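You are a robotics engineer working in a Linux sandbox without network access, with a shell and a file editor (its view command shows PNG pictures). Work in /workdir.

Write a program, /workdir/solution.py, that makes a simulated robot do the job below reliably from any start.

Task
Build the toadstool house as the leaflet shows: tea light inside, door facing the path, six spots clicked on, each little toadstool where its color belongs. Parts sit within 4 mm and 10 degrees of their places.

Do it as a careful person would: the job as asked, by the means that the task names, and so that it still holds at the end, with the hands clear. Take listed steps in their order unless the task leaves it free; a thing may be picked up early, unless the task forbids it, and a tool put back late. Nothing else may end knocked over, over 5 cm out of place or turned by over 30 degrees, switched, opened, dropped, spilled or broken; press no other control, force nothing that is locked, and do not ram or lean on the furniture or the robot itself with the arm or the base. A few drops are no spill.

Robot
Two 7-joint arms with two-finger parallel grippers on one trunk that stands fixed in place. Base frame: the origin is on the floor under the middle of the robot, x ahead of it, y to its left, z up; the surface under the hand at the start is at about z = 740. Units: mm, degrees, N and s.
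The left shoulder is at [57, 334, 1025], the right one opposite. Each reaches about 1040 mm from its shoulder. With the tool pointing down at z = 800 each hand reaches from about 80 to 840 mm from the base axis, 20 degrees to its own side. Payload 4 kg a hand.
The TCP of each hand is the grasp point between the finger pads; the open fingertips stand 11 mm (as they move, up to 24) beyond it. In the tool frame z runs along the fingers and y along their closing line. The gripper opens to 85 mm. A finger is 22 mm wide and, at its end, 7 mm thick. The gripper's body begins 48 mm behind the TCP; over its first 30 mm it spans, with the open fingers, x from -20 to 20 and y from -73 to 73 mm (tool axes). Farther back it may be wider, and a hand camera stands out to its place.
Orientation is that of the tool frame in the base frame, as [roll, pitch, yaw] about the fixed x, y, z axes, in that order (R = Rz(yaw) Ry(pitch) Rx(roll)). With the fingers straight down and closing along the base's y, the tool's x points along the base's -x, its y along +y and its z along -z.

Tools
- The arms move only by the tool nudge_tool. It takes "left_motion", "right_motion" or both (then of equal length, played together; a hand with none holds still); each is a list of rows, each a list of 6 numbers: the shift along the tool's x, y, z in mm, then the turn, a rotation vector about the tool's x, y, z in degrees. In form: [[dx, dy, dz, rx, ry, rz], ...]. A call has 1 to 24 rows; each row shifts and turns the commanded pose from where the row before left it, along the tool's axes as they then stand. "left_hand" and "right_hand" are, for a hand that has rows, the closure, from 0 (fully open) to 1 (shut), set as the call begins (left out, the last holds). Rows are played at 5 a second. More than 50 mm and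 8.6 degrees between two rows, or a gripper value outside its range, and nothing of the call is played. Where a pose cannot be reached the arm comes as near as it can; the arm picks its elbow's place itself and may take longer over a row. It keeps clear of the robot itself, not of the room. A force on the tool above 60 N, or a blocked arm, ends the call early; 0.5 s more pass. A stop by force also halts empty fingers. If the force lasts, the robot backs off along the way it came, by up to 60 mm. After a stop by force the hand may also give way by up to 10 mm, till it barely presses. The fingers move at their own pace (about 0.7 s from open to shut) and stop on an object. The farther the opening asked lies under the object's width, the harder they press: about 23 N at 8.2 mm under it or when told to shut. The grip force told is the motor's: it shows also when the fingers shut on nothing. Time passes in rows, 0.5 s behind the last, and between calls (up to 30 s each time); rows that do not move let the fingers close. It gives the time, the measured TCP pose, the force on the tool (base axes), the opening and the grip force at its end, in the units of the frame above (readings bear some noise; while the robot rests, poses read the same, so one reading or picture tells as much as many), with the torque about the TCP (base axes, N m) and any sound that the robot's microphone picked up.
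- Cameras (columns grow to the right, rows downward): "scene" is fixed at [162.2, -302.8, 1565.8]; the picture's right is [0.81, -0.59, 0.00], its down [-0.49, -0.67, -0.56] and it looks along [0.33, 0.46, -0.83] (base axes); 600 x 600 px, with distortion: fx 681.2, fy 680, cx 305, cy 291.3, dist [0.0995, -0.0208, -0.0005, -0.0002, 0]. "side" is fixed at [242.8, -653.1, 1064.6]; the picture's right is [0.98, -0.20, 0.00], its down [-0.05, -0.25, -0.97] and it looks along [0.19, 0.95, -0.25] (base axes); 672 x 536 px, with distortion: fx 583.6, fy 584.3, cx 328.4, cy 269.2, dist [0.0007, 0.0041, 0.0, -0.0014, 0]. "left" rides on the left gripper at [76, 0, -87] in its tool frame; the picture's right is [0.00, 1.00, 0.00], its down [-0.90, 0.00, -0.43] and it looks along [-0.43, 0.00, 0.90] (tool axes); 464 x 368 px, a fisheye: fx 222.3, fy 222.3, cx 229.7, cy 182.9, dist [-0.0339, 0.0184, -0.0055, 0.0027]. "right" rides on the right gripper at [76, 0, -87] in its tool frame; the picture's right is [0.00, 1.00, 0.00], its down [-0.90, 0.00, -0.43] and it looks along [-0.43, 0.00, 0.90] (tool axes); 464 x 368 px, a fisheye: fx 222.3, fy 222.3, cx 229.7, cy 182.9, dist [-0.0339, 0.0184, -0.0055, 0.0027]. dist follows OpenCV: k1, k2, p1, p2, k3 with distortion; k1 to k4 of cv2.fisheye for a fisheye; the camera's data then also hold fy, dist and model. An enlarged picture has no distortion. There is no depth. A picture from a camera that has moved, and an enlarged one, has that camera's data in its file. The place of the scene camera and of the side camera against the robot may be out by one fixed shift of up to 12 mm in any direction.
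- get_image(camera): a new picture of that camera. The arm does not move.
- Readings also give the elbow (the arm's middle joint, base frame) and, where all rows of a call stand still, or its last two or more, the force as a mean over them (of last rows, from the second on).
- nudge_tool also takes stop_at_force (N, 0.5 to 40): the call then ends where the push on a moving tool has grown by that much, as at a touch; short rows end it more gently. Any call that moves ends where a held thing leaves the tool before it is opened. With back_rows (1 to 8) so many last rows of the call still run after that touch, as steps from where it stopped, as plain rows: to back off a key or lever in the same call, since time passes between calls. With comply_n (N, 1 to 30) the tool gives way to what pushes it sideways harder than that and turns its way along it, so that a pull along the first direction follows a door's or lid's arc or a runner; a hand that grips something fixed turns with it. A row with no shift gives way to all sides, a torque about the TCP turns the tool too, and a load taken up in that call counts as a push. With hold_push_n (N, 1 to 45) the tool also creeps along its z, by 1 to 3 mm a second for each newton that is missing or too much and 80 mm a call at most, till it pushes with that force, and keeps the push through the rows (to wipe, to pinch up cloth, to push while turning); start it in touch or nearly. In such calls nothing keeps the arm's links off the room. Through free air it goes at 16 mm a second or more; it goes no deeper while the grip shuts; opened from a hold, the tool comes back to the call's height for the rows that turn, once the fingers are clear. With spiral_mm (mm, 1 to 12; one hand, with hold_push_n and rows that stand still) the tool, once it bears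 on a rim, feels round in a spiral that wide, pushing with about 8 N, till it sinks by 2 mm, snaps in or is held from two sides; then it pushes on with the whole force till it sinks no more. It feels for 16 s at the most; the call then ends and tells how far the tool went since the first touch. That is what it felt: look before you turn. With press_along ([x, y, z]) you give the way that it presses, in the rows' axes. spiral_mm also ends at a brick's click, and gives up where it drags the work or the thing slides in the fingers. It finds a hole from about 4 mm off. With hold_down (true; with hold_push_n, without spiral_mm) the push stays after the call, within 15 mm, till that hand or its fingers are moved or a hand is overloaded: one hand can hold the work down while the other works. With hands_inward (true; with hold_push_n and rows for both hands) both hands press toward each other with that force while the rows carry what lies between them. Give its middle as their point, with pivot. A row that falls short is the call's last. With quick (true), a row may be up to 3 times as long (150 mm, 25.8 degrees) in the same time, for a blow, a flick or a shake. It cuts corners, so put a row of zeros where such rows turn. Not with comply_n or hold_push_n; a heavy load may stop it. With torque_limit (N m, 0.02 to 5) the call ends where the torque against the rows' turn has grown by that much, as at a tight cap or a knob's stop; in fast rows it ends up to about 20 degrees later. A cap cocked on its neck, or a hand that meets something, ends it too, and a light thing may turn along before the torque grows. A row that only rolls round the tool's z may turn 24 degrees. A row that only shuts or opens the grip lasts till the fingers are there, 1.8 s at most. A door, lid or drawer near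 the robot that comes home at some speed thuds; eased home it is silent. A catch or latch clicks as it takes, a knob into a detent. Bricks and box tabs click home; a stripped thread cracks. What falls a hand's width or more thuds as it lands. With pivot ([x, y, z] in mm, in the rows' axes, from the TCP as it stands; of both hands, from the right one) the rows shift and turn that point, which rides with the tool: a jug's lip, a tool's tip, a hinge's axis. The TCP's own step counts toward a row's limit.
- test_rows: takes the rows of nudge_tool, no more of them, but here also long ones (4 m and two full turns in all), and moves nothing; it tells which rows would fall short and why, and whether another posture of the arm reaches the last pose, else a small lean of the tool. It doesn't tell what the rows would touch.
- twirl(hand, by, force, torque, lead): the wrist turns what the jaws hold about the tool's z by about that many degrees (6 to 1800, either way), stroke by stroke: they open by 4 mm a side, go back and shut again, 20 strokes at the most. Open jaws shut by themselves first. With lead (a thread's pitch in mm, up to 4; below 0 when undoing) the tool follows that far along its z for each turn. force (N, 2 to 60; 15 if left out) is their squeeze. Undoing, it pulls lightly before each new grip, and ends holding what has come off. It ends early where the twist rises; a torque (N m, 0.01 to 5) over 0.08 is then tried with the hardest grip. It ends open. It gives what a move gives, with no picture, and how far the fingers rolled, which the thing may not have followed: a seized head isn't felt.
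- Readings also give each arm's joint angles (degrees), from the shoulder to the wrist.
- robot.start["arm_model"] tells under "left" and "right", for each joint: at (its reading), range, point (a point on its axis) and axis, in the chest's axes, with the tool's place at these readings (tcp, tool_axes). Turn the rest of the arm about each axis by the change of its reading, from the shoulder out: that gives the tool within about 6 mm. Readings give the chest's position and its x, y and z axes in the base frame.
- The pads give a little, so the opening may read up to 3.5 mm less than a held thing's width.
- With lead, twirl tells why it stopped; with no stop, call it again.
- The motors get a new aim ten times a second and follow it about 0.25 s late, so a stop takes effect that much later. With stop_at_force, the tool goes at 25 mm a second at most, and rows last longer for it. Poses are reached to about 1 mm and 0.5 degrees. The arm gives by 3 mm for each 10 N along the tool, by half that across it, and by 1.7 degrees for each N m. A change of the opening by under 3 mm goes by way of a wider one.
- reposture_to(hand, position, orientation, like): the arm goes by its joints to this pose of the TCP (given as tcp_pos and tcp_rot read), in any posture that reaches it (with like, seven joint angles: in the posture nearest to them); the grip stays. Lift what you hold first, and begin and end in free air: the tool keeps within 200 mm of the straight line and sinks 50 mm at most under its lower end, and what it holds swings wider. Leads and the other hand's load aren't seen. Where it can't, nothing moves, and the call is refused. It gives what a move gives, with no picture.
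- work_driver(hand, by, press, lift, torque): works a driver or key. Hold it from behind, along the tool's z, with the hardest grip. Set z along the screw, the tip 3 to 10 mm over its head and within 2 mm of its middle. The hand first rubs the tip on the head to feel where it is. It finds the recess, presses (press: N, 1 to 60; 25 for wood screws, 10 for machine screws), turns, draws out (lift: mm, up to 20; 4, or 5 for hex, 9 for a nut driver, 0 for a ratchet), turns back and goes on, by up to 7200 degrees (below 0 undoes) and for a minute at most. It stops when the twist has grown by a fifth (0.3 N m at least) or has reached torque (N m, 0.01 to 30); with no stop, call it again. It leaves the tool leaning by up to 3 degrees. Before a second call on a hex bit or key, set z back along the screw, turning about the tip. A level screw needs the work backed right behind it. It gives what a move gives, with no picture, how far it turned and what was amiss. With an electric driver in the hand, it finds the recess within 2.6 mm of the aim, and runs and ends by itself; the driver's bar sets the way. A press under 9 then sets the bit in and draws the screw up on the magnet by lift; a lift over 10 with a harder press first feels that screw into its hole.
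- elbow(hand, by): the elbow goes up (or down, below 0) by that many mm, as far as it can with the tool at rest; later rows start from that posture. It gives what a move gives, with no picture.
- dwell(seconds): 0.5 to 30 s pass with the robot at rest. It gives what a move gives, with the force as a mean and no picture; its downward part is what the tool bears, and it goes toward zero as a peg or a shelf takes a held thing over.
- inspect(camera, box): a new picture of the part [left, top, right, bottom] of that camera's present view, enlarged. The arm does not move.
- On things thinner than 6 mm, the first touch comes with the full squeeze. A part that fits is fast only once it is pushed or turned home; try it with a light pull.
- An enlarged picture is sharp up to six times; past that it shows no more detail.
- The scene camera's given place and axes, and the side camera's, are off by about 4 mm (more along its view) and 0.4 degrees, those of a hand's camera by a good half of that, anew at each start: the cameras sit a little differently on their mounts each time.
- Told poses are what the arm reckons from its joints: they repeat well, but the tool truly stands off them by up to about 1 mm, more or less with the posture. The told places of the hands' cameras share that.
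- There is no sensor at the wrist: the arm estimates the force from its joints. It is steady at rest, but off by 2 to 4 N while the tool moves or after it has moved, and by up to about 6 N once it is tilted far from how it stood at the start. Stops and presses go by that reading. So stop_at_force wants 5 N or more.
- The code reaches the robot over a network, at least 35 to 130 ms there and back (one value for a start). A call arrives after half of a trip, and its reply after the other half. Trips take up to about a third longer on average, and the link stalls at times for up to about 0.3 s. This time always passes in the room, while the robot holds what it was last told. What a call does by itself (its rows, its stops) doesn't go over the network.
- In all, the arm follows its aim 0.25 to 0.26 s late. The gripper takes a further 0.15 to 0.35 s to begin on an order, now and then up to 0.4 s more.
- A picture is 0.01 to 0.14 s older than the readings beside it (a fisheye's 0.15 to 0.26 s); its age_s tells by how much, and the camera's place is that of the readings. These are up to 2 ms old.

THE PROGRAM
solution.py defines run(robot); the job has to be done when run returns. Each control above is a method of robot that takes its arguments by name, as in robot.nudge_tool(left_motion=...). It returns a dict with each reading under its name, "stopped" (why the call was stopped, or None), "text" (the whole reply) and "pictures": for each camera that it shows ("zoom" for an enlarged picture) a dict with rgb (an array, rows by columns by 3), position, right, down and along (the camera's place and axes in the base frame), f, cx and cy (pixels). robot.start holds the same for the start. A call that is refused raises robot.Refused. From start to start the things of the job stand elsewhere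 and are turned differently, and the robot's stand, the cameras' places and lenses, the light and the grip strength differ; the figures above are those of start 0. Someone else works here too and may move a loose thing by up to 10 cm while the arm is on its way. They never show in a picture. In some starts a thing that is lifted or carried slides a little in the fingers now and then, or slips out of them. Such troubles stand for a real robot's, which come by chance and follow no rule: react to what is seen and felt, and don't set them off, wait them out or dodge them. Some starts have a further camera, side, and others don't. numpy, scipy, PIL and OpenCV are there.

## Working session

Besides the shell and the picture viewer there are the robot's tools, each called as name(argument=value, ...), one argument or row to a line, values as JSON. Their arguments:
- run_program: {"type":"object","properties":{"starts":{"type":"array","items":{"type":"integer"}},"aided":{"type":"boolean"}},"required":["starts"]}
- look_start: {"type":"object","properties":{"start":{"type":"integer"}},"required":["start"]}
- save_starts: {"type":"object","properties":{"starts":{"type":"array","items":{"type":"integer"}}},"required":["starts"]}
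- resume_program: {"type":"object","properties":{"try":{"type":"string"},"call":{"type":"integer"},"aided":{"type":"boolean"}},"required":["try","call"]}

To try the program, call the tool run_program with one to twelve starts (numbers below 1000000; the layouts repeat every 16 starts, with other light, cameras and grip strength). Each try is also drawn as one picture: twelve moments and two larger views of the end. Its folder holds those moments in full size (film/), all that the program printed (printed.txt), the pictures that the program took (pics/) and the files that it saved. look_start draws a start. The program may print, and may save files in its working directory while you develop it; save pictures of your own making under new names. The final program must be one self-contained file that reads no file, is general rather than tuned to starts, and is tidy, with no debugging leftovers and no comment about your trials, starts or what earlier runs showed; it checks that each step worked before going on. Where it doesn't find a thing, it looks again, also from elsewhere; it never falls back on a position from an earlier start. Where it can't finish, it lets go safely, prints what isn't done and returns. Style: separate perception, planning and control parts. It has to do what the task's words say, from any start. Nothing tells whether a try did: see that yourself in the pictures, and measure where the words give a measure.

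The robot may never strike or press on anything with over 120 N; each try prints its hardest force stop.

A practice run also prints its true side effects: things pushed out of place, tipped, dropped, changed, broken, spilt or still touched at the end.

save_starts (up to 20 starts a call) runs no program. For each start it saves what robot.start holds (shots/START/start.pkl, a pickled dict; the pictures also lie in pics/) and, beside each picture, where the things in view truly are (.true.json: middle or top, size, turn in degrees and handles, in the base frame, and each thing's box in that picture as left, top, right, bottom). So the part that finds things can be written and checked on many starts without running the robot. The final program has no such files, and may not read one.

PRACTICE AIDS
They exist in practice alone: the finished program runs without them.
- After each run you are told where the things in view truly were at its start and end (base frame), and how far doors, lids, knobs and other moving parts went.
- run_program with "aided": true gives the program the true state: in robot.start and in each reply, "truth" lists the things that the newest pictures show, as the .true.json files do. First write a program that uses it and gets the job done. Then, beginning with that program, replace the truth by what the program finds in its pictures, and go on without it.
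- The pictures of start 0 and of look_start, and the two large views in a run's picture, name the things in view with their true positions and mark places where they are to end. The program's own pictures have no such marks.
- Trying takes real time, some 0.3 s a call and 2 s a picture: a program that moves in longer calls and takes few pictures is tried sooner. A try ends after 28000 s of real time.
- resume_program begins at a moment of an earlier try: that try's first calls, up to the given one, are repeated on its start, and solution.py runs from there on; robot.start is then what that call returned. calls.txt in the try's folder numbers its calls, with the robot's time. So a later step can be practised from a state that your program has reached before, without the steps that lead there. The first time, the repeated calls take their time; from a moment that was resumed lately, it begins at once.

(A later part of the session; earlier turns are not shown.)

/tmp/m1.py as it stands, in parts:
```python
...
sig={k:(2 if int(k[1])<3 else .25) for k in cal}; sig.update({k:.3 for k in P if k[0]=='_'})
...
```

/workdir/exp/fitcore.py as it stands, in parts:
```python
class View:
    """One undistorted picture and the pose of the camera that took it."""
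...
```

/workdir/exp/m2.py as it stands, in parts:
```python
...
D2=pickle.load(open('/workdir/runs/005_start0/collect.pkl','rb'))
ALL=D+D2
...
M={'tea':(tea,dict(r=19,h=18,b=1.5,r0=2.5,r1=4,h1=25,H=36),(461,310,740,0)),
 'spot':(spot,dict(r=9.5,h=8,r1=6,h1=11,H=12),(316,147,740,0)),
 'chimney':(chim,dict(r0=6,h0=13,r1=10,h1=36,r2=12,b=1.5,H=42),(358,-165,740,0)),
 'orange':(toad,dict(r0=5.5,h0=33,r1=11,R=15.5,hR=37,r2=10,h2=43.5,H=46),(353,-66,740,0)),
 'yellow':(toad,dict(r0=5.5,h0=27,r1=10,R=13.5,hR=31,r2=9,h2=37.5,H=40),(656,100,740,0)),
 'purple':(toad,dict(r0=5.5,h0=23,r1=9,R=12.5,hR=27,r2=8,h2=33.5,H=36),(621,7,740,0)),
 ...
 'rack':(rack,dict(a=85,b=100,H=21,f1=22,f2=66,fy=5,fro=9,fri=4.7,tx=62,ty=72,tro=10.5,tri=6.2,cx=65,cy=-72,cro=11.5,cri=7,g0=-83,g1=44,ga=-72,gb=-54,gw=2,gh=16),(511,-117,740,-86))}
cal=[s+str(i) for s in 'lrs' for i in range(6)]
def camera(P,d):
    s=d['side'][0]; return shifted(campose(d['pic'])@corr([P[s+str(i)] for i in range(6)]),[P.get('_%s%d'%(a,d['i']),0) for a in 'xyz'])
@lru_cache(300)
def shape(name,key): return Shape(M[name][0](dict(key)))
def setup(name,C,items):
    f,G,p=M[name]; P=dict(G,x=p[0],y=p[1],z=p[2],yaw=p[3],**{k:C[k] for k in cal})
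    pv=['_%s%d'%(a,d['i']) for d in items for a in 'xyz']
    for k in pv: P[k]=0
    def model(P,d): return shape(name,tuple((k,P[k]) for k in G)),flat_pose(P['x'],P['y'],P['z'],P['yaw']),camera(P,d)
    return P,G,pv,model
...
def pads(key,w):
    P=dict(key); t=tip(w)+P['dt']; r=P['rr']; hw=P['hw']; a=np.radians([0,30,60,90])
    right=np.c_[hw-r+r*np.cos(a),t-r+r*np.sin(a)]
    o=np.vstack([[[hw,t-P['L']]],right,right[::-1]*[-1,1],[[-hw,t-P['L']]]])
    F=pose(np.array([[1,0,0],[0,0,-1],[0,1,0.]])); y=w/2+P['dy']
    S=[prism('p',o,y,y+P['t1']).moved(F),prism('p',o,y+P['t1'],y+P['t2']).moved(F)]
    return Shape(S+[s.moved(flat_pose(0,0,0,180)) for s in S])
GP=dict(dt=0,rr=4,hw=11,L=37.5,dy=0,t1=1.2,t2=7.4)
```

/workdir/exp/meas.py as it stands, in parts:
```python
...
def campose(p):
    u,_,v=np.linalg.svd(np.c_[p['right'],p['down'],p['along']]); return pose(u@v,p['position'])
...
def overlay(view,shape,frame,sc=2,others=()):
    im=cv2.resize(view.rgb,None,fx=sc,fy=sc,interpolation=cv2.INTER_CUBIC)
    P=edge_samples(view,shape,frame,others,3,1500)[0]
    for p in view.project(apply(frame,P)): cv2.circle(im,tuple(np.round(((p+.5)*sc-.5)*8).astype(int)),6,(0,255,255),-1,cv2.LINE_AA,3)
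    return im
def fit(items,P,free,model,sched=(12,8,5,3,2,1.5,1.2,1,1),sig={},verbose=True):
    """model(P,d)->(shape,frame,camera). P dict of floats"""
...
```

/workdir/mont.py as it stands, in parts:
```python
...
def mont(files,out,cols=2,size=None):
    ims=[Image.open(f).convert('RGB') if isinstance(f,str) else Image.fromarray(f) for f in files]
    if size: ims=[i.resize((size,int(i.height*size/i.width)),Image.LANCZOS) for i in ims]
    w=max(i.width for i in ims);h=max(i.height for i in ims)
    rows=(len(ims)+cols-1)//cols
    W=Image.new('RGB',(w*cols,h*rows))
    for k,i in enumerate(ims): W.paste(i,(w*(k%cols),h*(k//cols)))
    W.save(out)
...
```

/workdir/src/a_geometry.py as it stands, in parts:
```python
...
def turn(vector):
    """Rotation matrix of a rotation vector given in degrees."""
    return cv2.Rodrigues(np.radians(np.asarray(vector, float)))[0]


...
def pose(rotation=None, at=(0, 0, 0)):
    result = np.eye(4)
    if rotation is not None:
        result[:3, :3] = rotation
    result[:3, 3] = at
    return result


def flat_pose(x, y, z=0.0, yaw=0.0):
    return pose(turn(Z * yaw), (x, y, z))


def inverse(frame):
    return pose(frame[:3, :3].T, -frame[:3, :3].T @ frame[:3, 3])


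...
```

View /tmp/a.png

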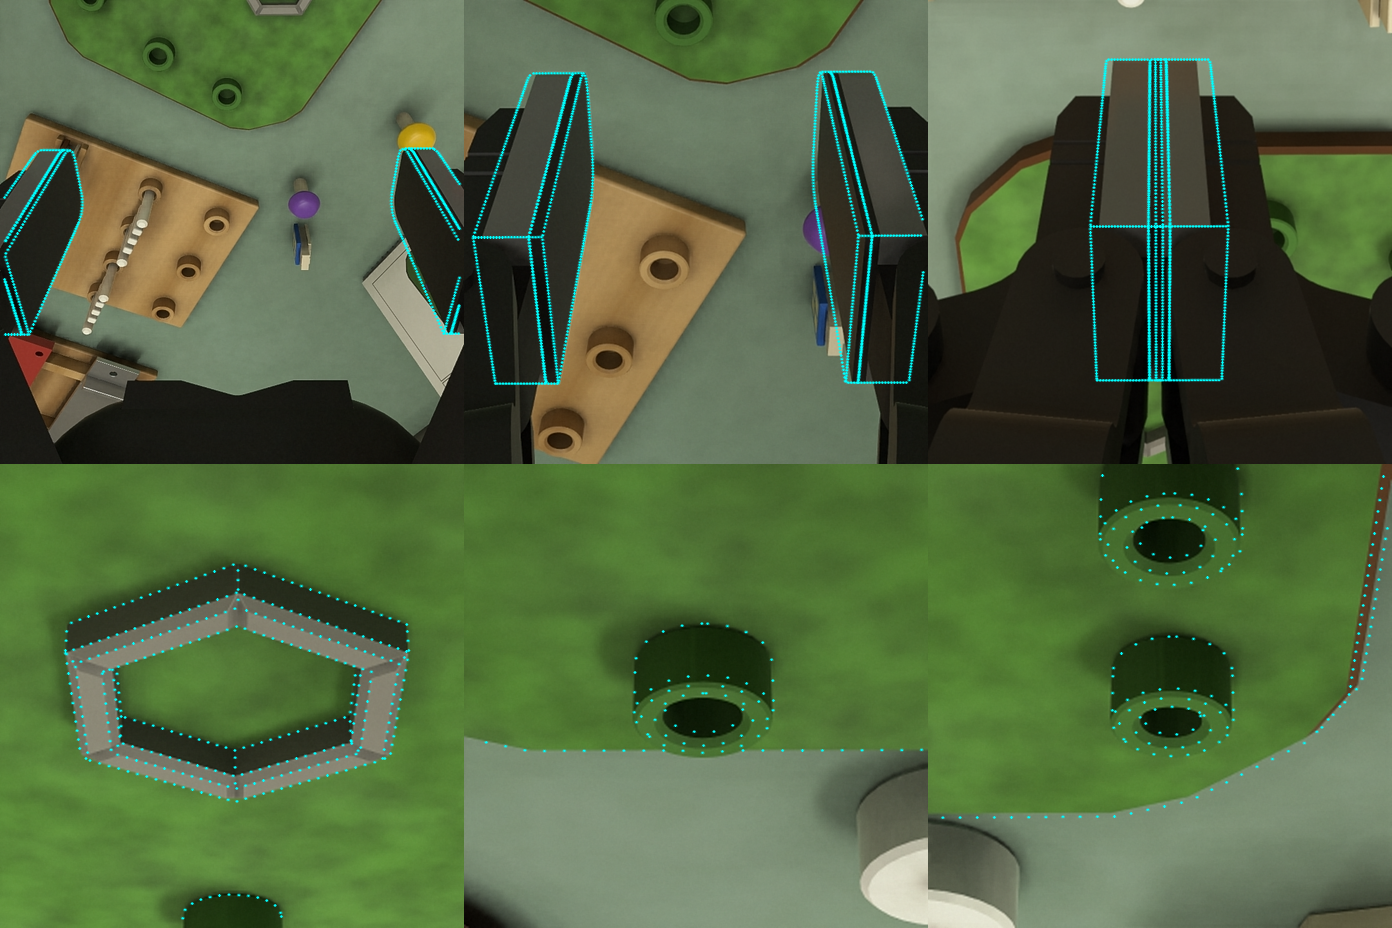

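```bash
cd /workdir; cat > /tmp/m4.py <<'EOF'
exec(open('/workdir/exp/m2.py').read())
C=pickle.load(open('/tmp/baseP3.pkl','rb'))
pit=[d for d in ALL if d['name']=='pads']
C.update(t2=6.2,t1=1.2)
fit(pit,C,list(GP),lambda P,d:(pads(tuple((k,P[k]) for k in GP),d['width']),campose(d['pic'])@inverse(d['mount']),camera(P,d)),(2,1.5,1,1))
R={}
fixed={'tea':['H'],'spot':['H'],'chimney':['H','h1'],'orange':['H','h0','r1'],'yellow':['H','h0','r1'],'purple':['H','h0','r1'],'window':['H'],'door':['H','z0'],'wall':['H'],'fence':['H'],'roof':['H','ph','pl','u'],'rack':[]}
for name in M:
    items=[d for d in ALL if d['name']==name and d['side']!='side']
    P,G,pv,model=setup(name,C,items); sig={k:.35 for k in pv}; sig['z']=.5
    po=['x','y']+(['yaw'] if name in('window','door','wall','fence','roof','rack') else [])
    print(name)
    fit(items,P,po,model,(10,7,5,4),sig,False)
    fr=[k for k in G if k not in fixed[name]]; sig.update({k:1.5 for k in fr})
    fit(items,P,po+fr+pv+['z'],model,(5,4,3,3,2,2,1.5,1.2),sig)
    R[name]=P
    s,f,c=model(P,items[1]); R[name]['im']=overlay(View(items[1]['pic'],c),s,f,1)
pickle.dump(R,open('/tmp/parts.pkl','wb'))
mont([R[n]['im'] for n in M],'/tmp/a.png',4,400)
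EOF
time python3 /tmp/m4.py
```

```text
rms 0.48 inl 0.45 dt=0.27 rr=5.04 hw=10.90 L=37.47 dy=-0.47 t1=1.49 t2=6.56
tea
rms 0.36 inl 0.86 x=460.31 y=310.67 r=19.04 h=15.92 b=1.52 r0=-0.57 r1=3.40 h1=24.87 z=740.89
spot
rms 0.23 inl 0.96 x=315.09 y=148.18 r=9.52 h=7.43 r1=2.69 h1=11.00 z=740.62
chimney
rms 0.63 inl 0.04 x=358.64 y=-165.54 r0=-0.04 h0=13.02 r1=2.74 r2=5.05 b=1.50 z=739.91
orange
rms 0.66 inl 0.50 x=352.99 y=-66.24 r0=-0.24 R=15.63 hR=36.96 r2=4.02 h2=43.50 z=740.00
yellow
rms 0.74 inl 0.37 x=655.94 y=98.51 r0=0.05 R=13.68 hR=31.39 r2=4.11 h2=37.50 z=740.04
purple
rms 0.62 inl 0.54 x=620.28 y=5.84 r0=-0.14 R=12.66 hR=27.04 r2=4.02 h2=33.50 z=740.02
window
rms 0.49 inl 0.77 x=302.58 y=40.88 yaw=139.24 wf=12.39 tf=3.44 hf=23.86 wc=8.47 c0=-2.71 c1=3.53 z0=0.89 wb=11.40 tb=2.56 hb=23.79 z=740.20
door
rms 0.40 inl 0.76 x=440.55 y=-52.85 yaw=-86.09 wf=12.20 tf=3.49 hf=42.93 wc=8.37 c0=-2.61 c1=3.56 wb=11.37 tb=2.51 hb=42.62 z=750.11
wall
rms 0.40 inl 0.80 x=353.95 y=361.37 yaw=-165.69 ao=32.40 ai=27.38 w=8.96 b=0.98 sd=9.00 sw=27.92 z=740.21
fence
rms 0.49 inl 0.67 x=512.68 y=-73.26 yaw=-86.12 r=4.05 b=1.49 d=21.87 dp=10.41 wp=2.63 tp=3.15 p0=13.52 p1=40.41 tr=1.99 hr=1.97 z1=19.57 z2=31.56 z=750.21
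roof
rms 0.53 inl 0.64 x=605.03 y=386.08 yaw=9.40 r0=0.01 R=61.04 hR=10.16 r1=2.68 h1=22.01 r2=3.98 h2=35.00 h3=37.95 rb=12.86 ri=6.58 ch=1.22 d=37.12 rp=8.71 hp=36.38 rs=2.75 hs=43.02 bs=0.68 z=739.84
rack
rms 0.52 inl 0.63 x=507.28 y=-117.68 yaw=-86.12 a=84.19 b=100.64 H=20.49 f1=21.41 f2=66.05 fy=7.33 fro=7.95 fri=4.96 tx=61.15 ty=72.06 tro=8.99 tri=7.20 cx=64.24 cy=-70.92 cro=10.41 cri=7.51 g0=-82.93 g1=43.68 ga=-71.26 gb=-52.34 gw=2.10 gh=16.97 z=739.81
real	0m11.562s
user	0m16.252s
sys	0m0.914s
```

View /tmp/a.png

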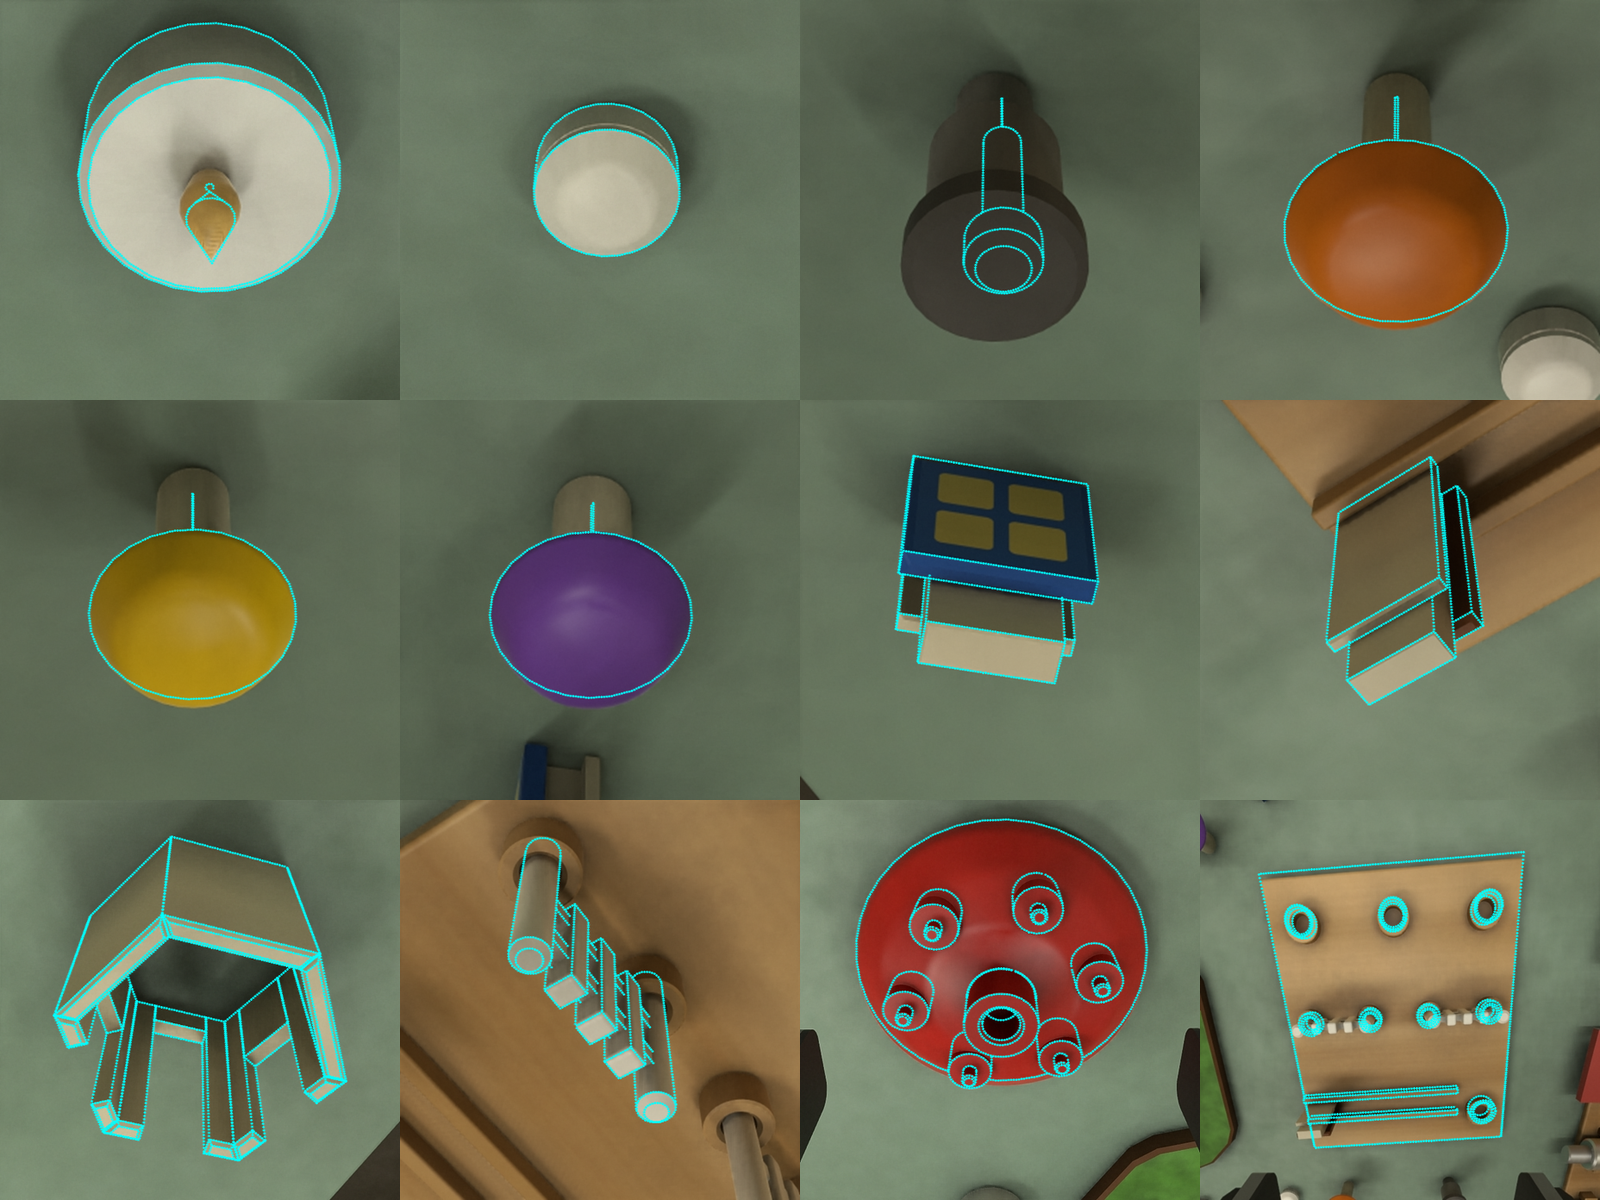

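```bash
cd /workdir; sed -i "s/for s in 'lrs' for i/for s in 'LRS' for i/; s/s=d\['side'\]\[0\]; return/s=d['side'][0].upper(); return/" exp/m2.py
cat > /tmp/m4.py <<'EOF'
exec(open('/workdir/exp/m2.py').read())
C=pickle.load(open('/tmp/baseP3.pkl','rb'))
for k in cal: C[k]=C[k.lower()]
M['tea'][1].update(h=16,h1=23); M['spot'][1].update(h=7.4); M['roof'][1].update(d=37,hR=10.2,h3=39,hp=36.4); M['wall'][1].update(w=9,b=1,sd=9,sw=28); M['fence'][1].update(dp=10.4,tp=3.1)
M['rack'][1].update(H=20.5,fy=7.3,fro=9.5,fri=5,tro=11,tri=6.5,cx=64.3,cy=-71,cro=12,cri=7,ga=-71.3,gb=-52.3,gh=17)
R={}
fixed={'tea':['H'],'spot':['H'],'chimney':['H'],'orange':['H'],'yellow':['H'],'purple':['H'],'window':['H'],'door':['H','z0'],'wall':['H'],'fence':['H'],'roof':['H','ph','pl','u'],'rack':[]}
# side camera
it=[d for d in ALL if d['side']=='side' and d['name'] in('window','door','wall','roof','chimney','orange','yellow')]
def model(P,d):
    f,G,p=M[d['name']]; return shape(d['name'],tuple(G.items())),flat_pose(*p),camera(P,d)
sig={'S%d'%i:(8 if i<3 else .5) for i in range(6)}
fit(it,C,['S0','S1'],model,(30,25,20,15,10),sig); fit(it,C,cal[12:],model,(15,10,8,6,4,3),sig)
for name in M:
    items=[d for d in ALL if d['name']==name]
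    P,G,pv,model=setup(name,C,items); sig={k:.35 for k in pv}; sig['z']=.5
    for d in items:
        if d['side']=='side': sig.update({'_%s%d'%(a,d['i']):1.0 for a in 'xyz'})
    po=['x','y']+(['yaw'] if name in('window','door','wall','fence','roof','rack') else [])
    print(name)
    fit(items,P,po+pv,model,(10,7,5,4),sig,False)
    fr=[k for k in G if k not in fixed[name]]; sig.update({k:1.5 for k in fr})
    fit(items,P,po+fr+pv+['z'],model,(5,4,3,3,2,2,1.5,1.2),sig)
    R[name]=P
    s,f,c=model(P,items[-1]); R[name]['im']=overlay(View(items[-1]['pic'],c),s,f,1)
    if name in('roof','tea'): s,f,c=model(P,items[-2 if name=='tea' else -3]); R[name]['im2']=overlay(View(items[-2 if name=='tea' else -3]['pic'],c),s,f,1)
pickle.dump((R,C),open('/tmp/parts.pkl','wb'))
ims=[R[n]['im'] for n in ('tea','spot','chimney','orange','purple','window','roof')]+[R['roof']['im2']]
# underside
P=R['roof']; d=D2[23]; h=D2[20]
Tt=pose(turn([-45,0,0])@turn([0,0,-81])@np.diag([1.,-1,-1]),[430,-50,1080]); Tg=pose(turn([0,0,-81])@np.diag([1.,-1,-1]),[606.1,385,810.3])
F=Tt@inverse(Tg)@flat_pose(P['x'],P['y'],740,P['yaw']); G=M['roof'][1]
P.update({k:0 for k in('a','b','c','e','f','g')})
def model(P,d): return shape('roof',tuple((k,P[k]) for k in G)),F@pose(turn([P['e'],P['f'],P['g']]),[P['a'],P['b'],P['c']]),camera(P,d)
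for ph in (0,30):
    Q=dict(P,ph=ph); fit([d],Q,list('abc'),model,(20,15,10,6,4)); fit([d],Q,list('abcef')+['pl','u','ph','r0'],model,(6,4,3,2,1.5))
    s,f,c=model(Q,d); ims.append(overlay(View(d['pic'],c),s,f,1))
mont(ims,'/tmp/a.png',4,400)
EOF
time python3 /tmp/m4.py
```

```text
rms 4.79 inl 0.10 S0=-4.36 S1=4.75
rms 1.28 inl 0.42 S0=-6.50 S1=1.03 S2=0.08 S3=-0.33 S4=0.09 S5=-0.02
tea
rms 0.35 inl 0.91 x=460.36 y=310.73 r=19.05 h=15.90 b=1.52 r0=3.03 r1=4.29 h1=22.03 z=740.08
spot
rms 0.22 inl 0.99 x=315.09 y=148.13 r=9.53 h=7.41 r1=6.12 h1=10.67 z=740.18
chimney
rms 0.34 inl 0.86 x=357.30 y=-165.73 r0=5.92 h0=15.01 r1=9.47 h1=35.95 r2=11.99 b=1.51 z=739.94
orange
rms 0.60 inl 0.58 x=352.99 y=-66.25 r0=5.48 h0=32.81 r1=11.59 R=15.59 hR=36.75 r2=11.11 h2=43.53 z=740.03
yellow
rms 0.59 inl 0.58 x=655.98 y=98.63 r0=5.48 h0=26.61 r1=11.19 R=13.72 hR=30.02 r2=9.33 h2=36.99 z=740.38
purple
rms 0.55 inl 0.61 x=620.30 y=5.96 r0=5.47 h0=22.48 r1=10.37 R=12.71 hR=25.90 r2=8.54 h2=33.01 z=740.38
window
rms 0.49 inl 0.79 x=302.66 y=40.92 yaw=139.24 wf=12.39 tf=3.44 hf=23.85 wc=8.47 c0=-2.72 c1=3.52 z0=0.82 wb=11.38 tb=2.58 hb=23.78 z=740.22
door
rms 0.39 inl 0.79 x=440.58 y=-52.85 yaw=-86.15 wf=12.25 tf=3.48 hf=42.83 wc=8.40 c0=-2.63 c1=3.55 wb=11.44 tb=2.51 hb=42.60 z=749.93
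wall
rms 0.38 inl 0.80 x=353.90 y=361.41 yaw=-165.69 ao=32.50 ai=27.46 w=8.98 b=0.99 sd=8.75 sw=27.80 z=739.92
fence
rms 0.50 inl 0.67 x=512.68 y=-73.22 yaw=-86.12 r=4.04 b=1.49 d=21.87 dp=10.40 wp=2.62 tp=3.17 p0=13.55 p1=40.40 tr=1.98 hr=1.97 z1=19.56 z2=31.57 z=750.33
roof
rms 0.50 inl 0.78 x=605.00 y=386.05 yaw=9.37 r0=56.49 R=61.03 hR=10.01 r1=55.78 h1=20.61 r2=31.83 h2=34.49 h3=38.06 rb=12.91 ri=6.62 ch=1.15 d=36.92 rp=8.76 hp=36.66 rs=2.96 hs=43.08 bs=1.01 z=739.88
rack
rms 0.50 inl 0.64 x=507.24 y=-117.65 yaw=-86.13 a=84.41 b=100.83 H=20.07 f1=21.89 f2=65.70 fy=8.38 fro=8.85 fri=4.91 tx=61.26 ty=71.69 tro=9.89 tri=7.12 cx=63.61 cy=-71.08 cro=11.96 cri=7.22 g0=-82.93 g1=43.97 ga=-69.29 gb=-50.39 gw=0.10 gh=17.03 z=739.70
rms 1.55 inl 0.41 a=0.83 b=0.11 c=-0.10
rms 0.68 inl 0.51 a=0.39 b=-0.35 c=-0.02 e=1.13 f=-0.27 pl=26.59 u=5.47 ph=-0.35 r0=57.66
rms 1.47 inl 0.40 a=0.55 b=-0.34 c=-0.63
rms 0.74 inl 0.44 a=-0.02 b=-0.94 c=-1.31 e=0.59 f=0.02 pl=26.80 u=6.30 ph=29.66 r0=57.06
real	0m12.899s
user	0m21.030s
sys	0m0.758s
```

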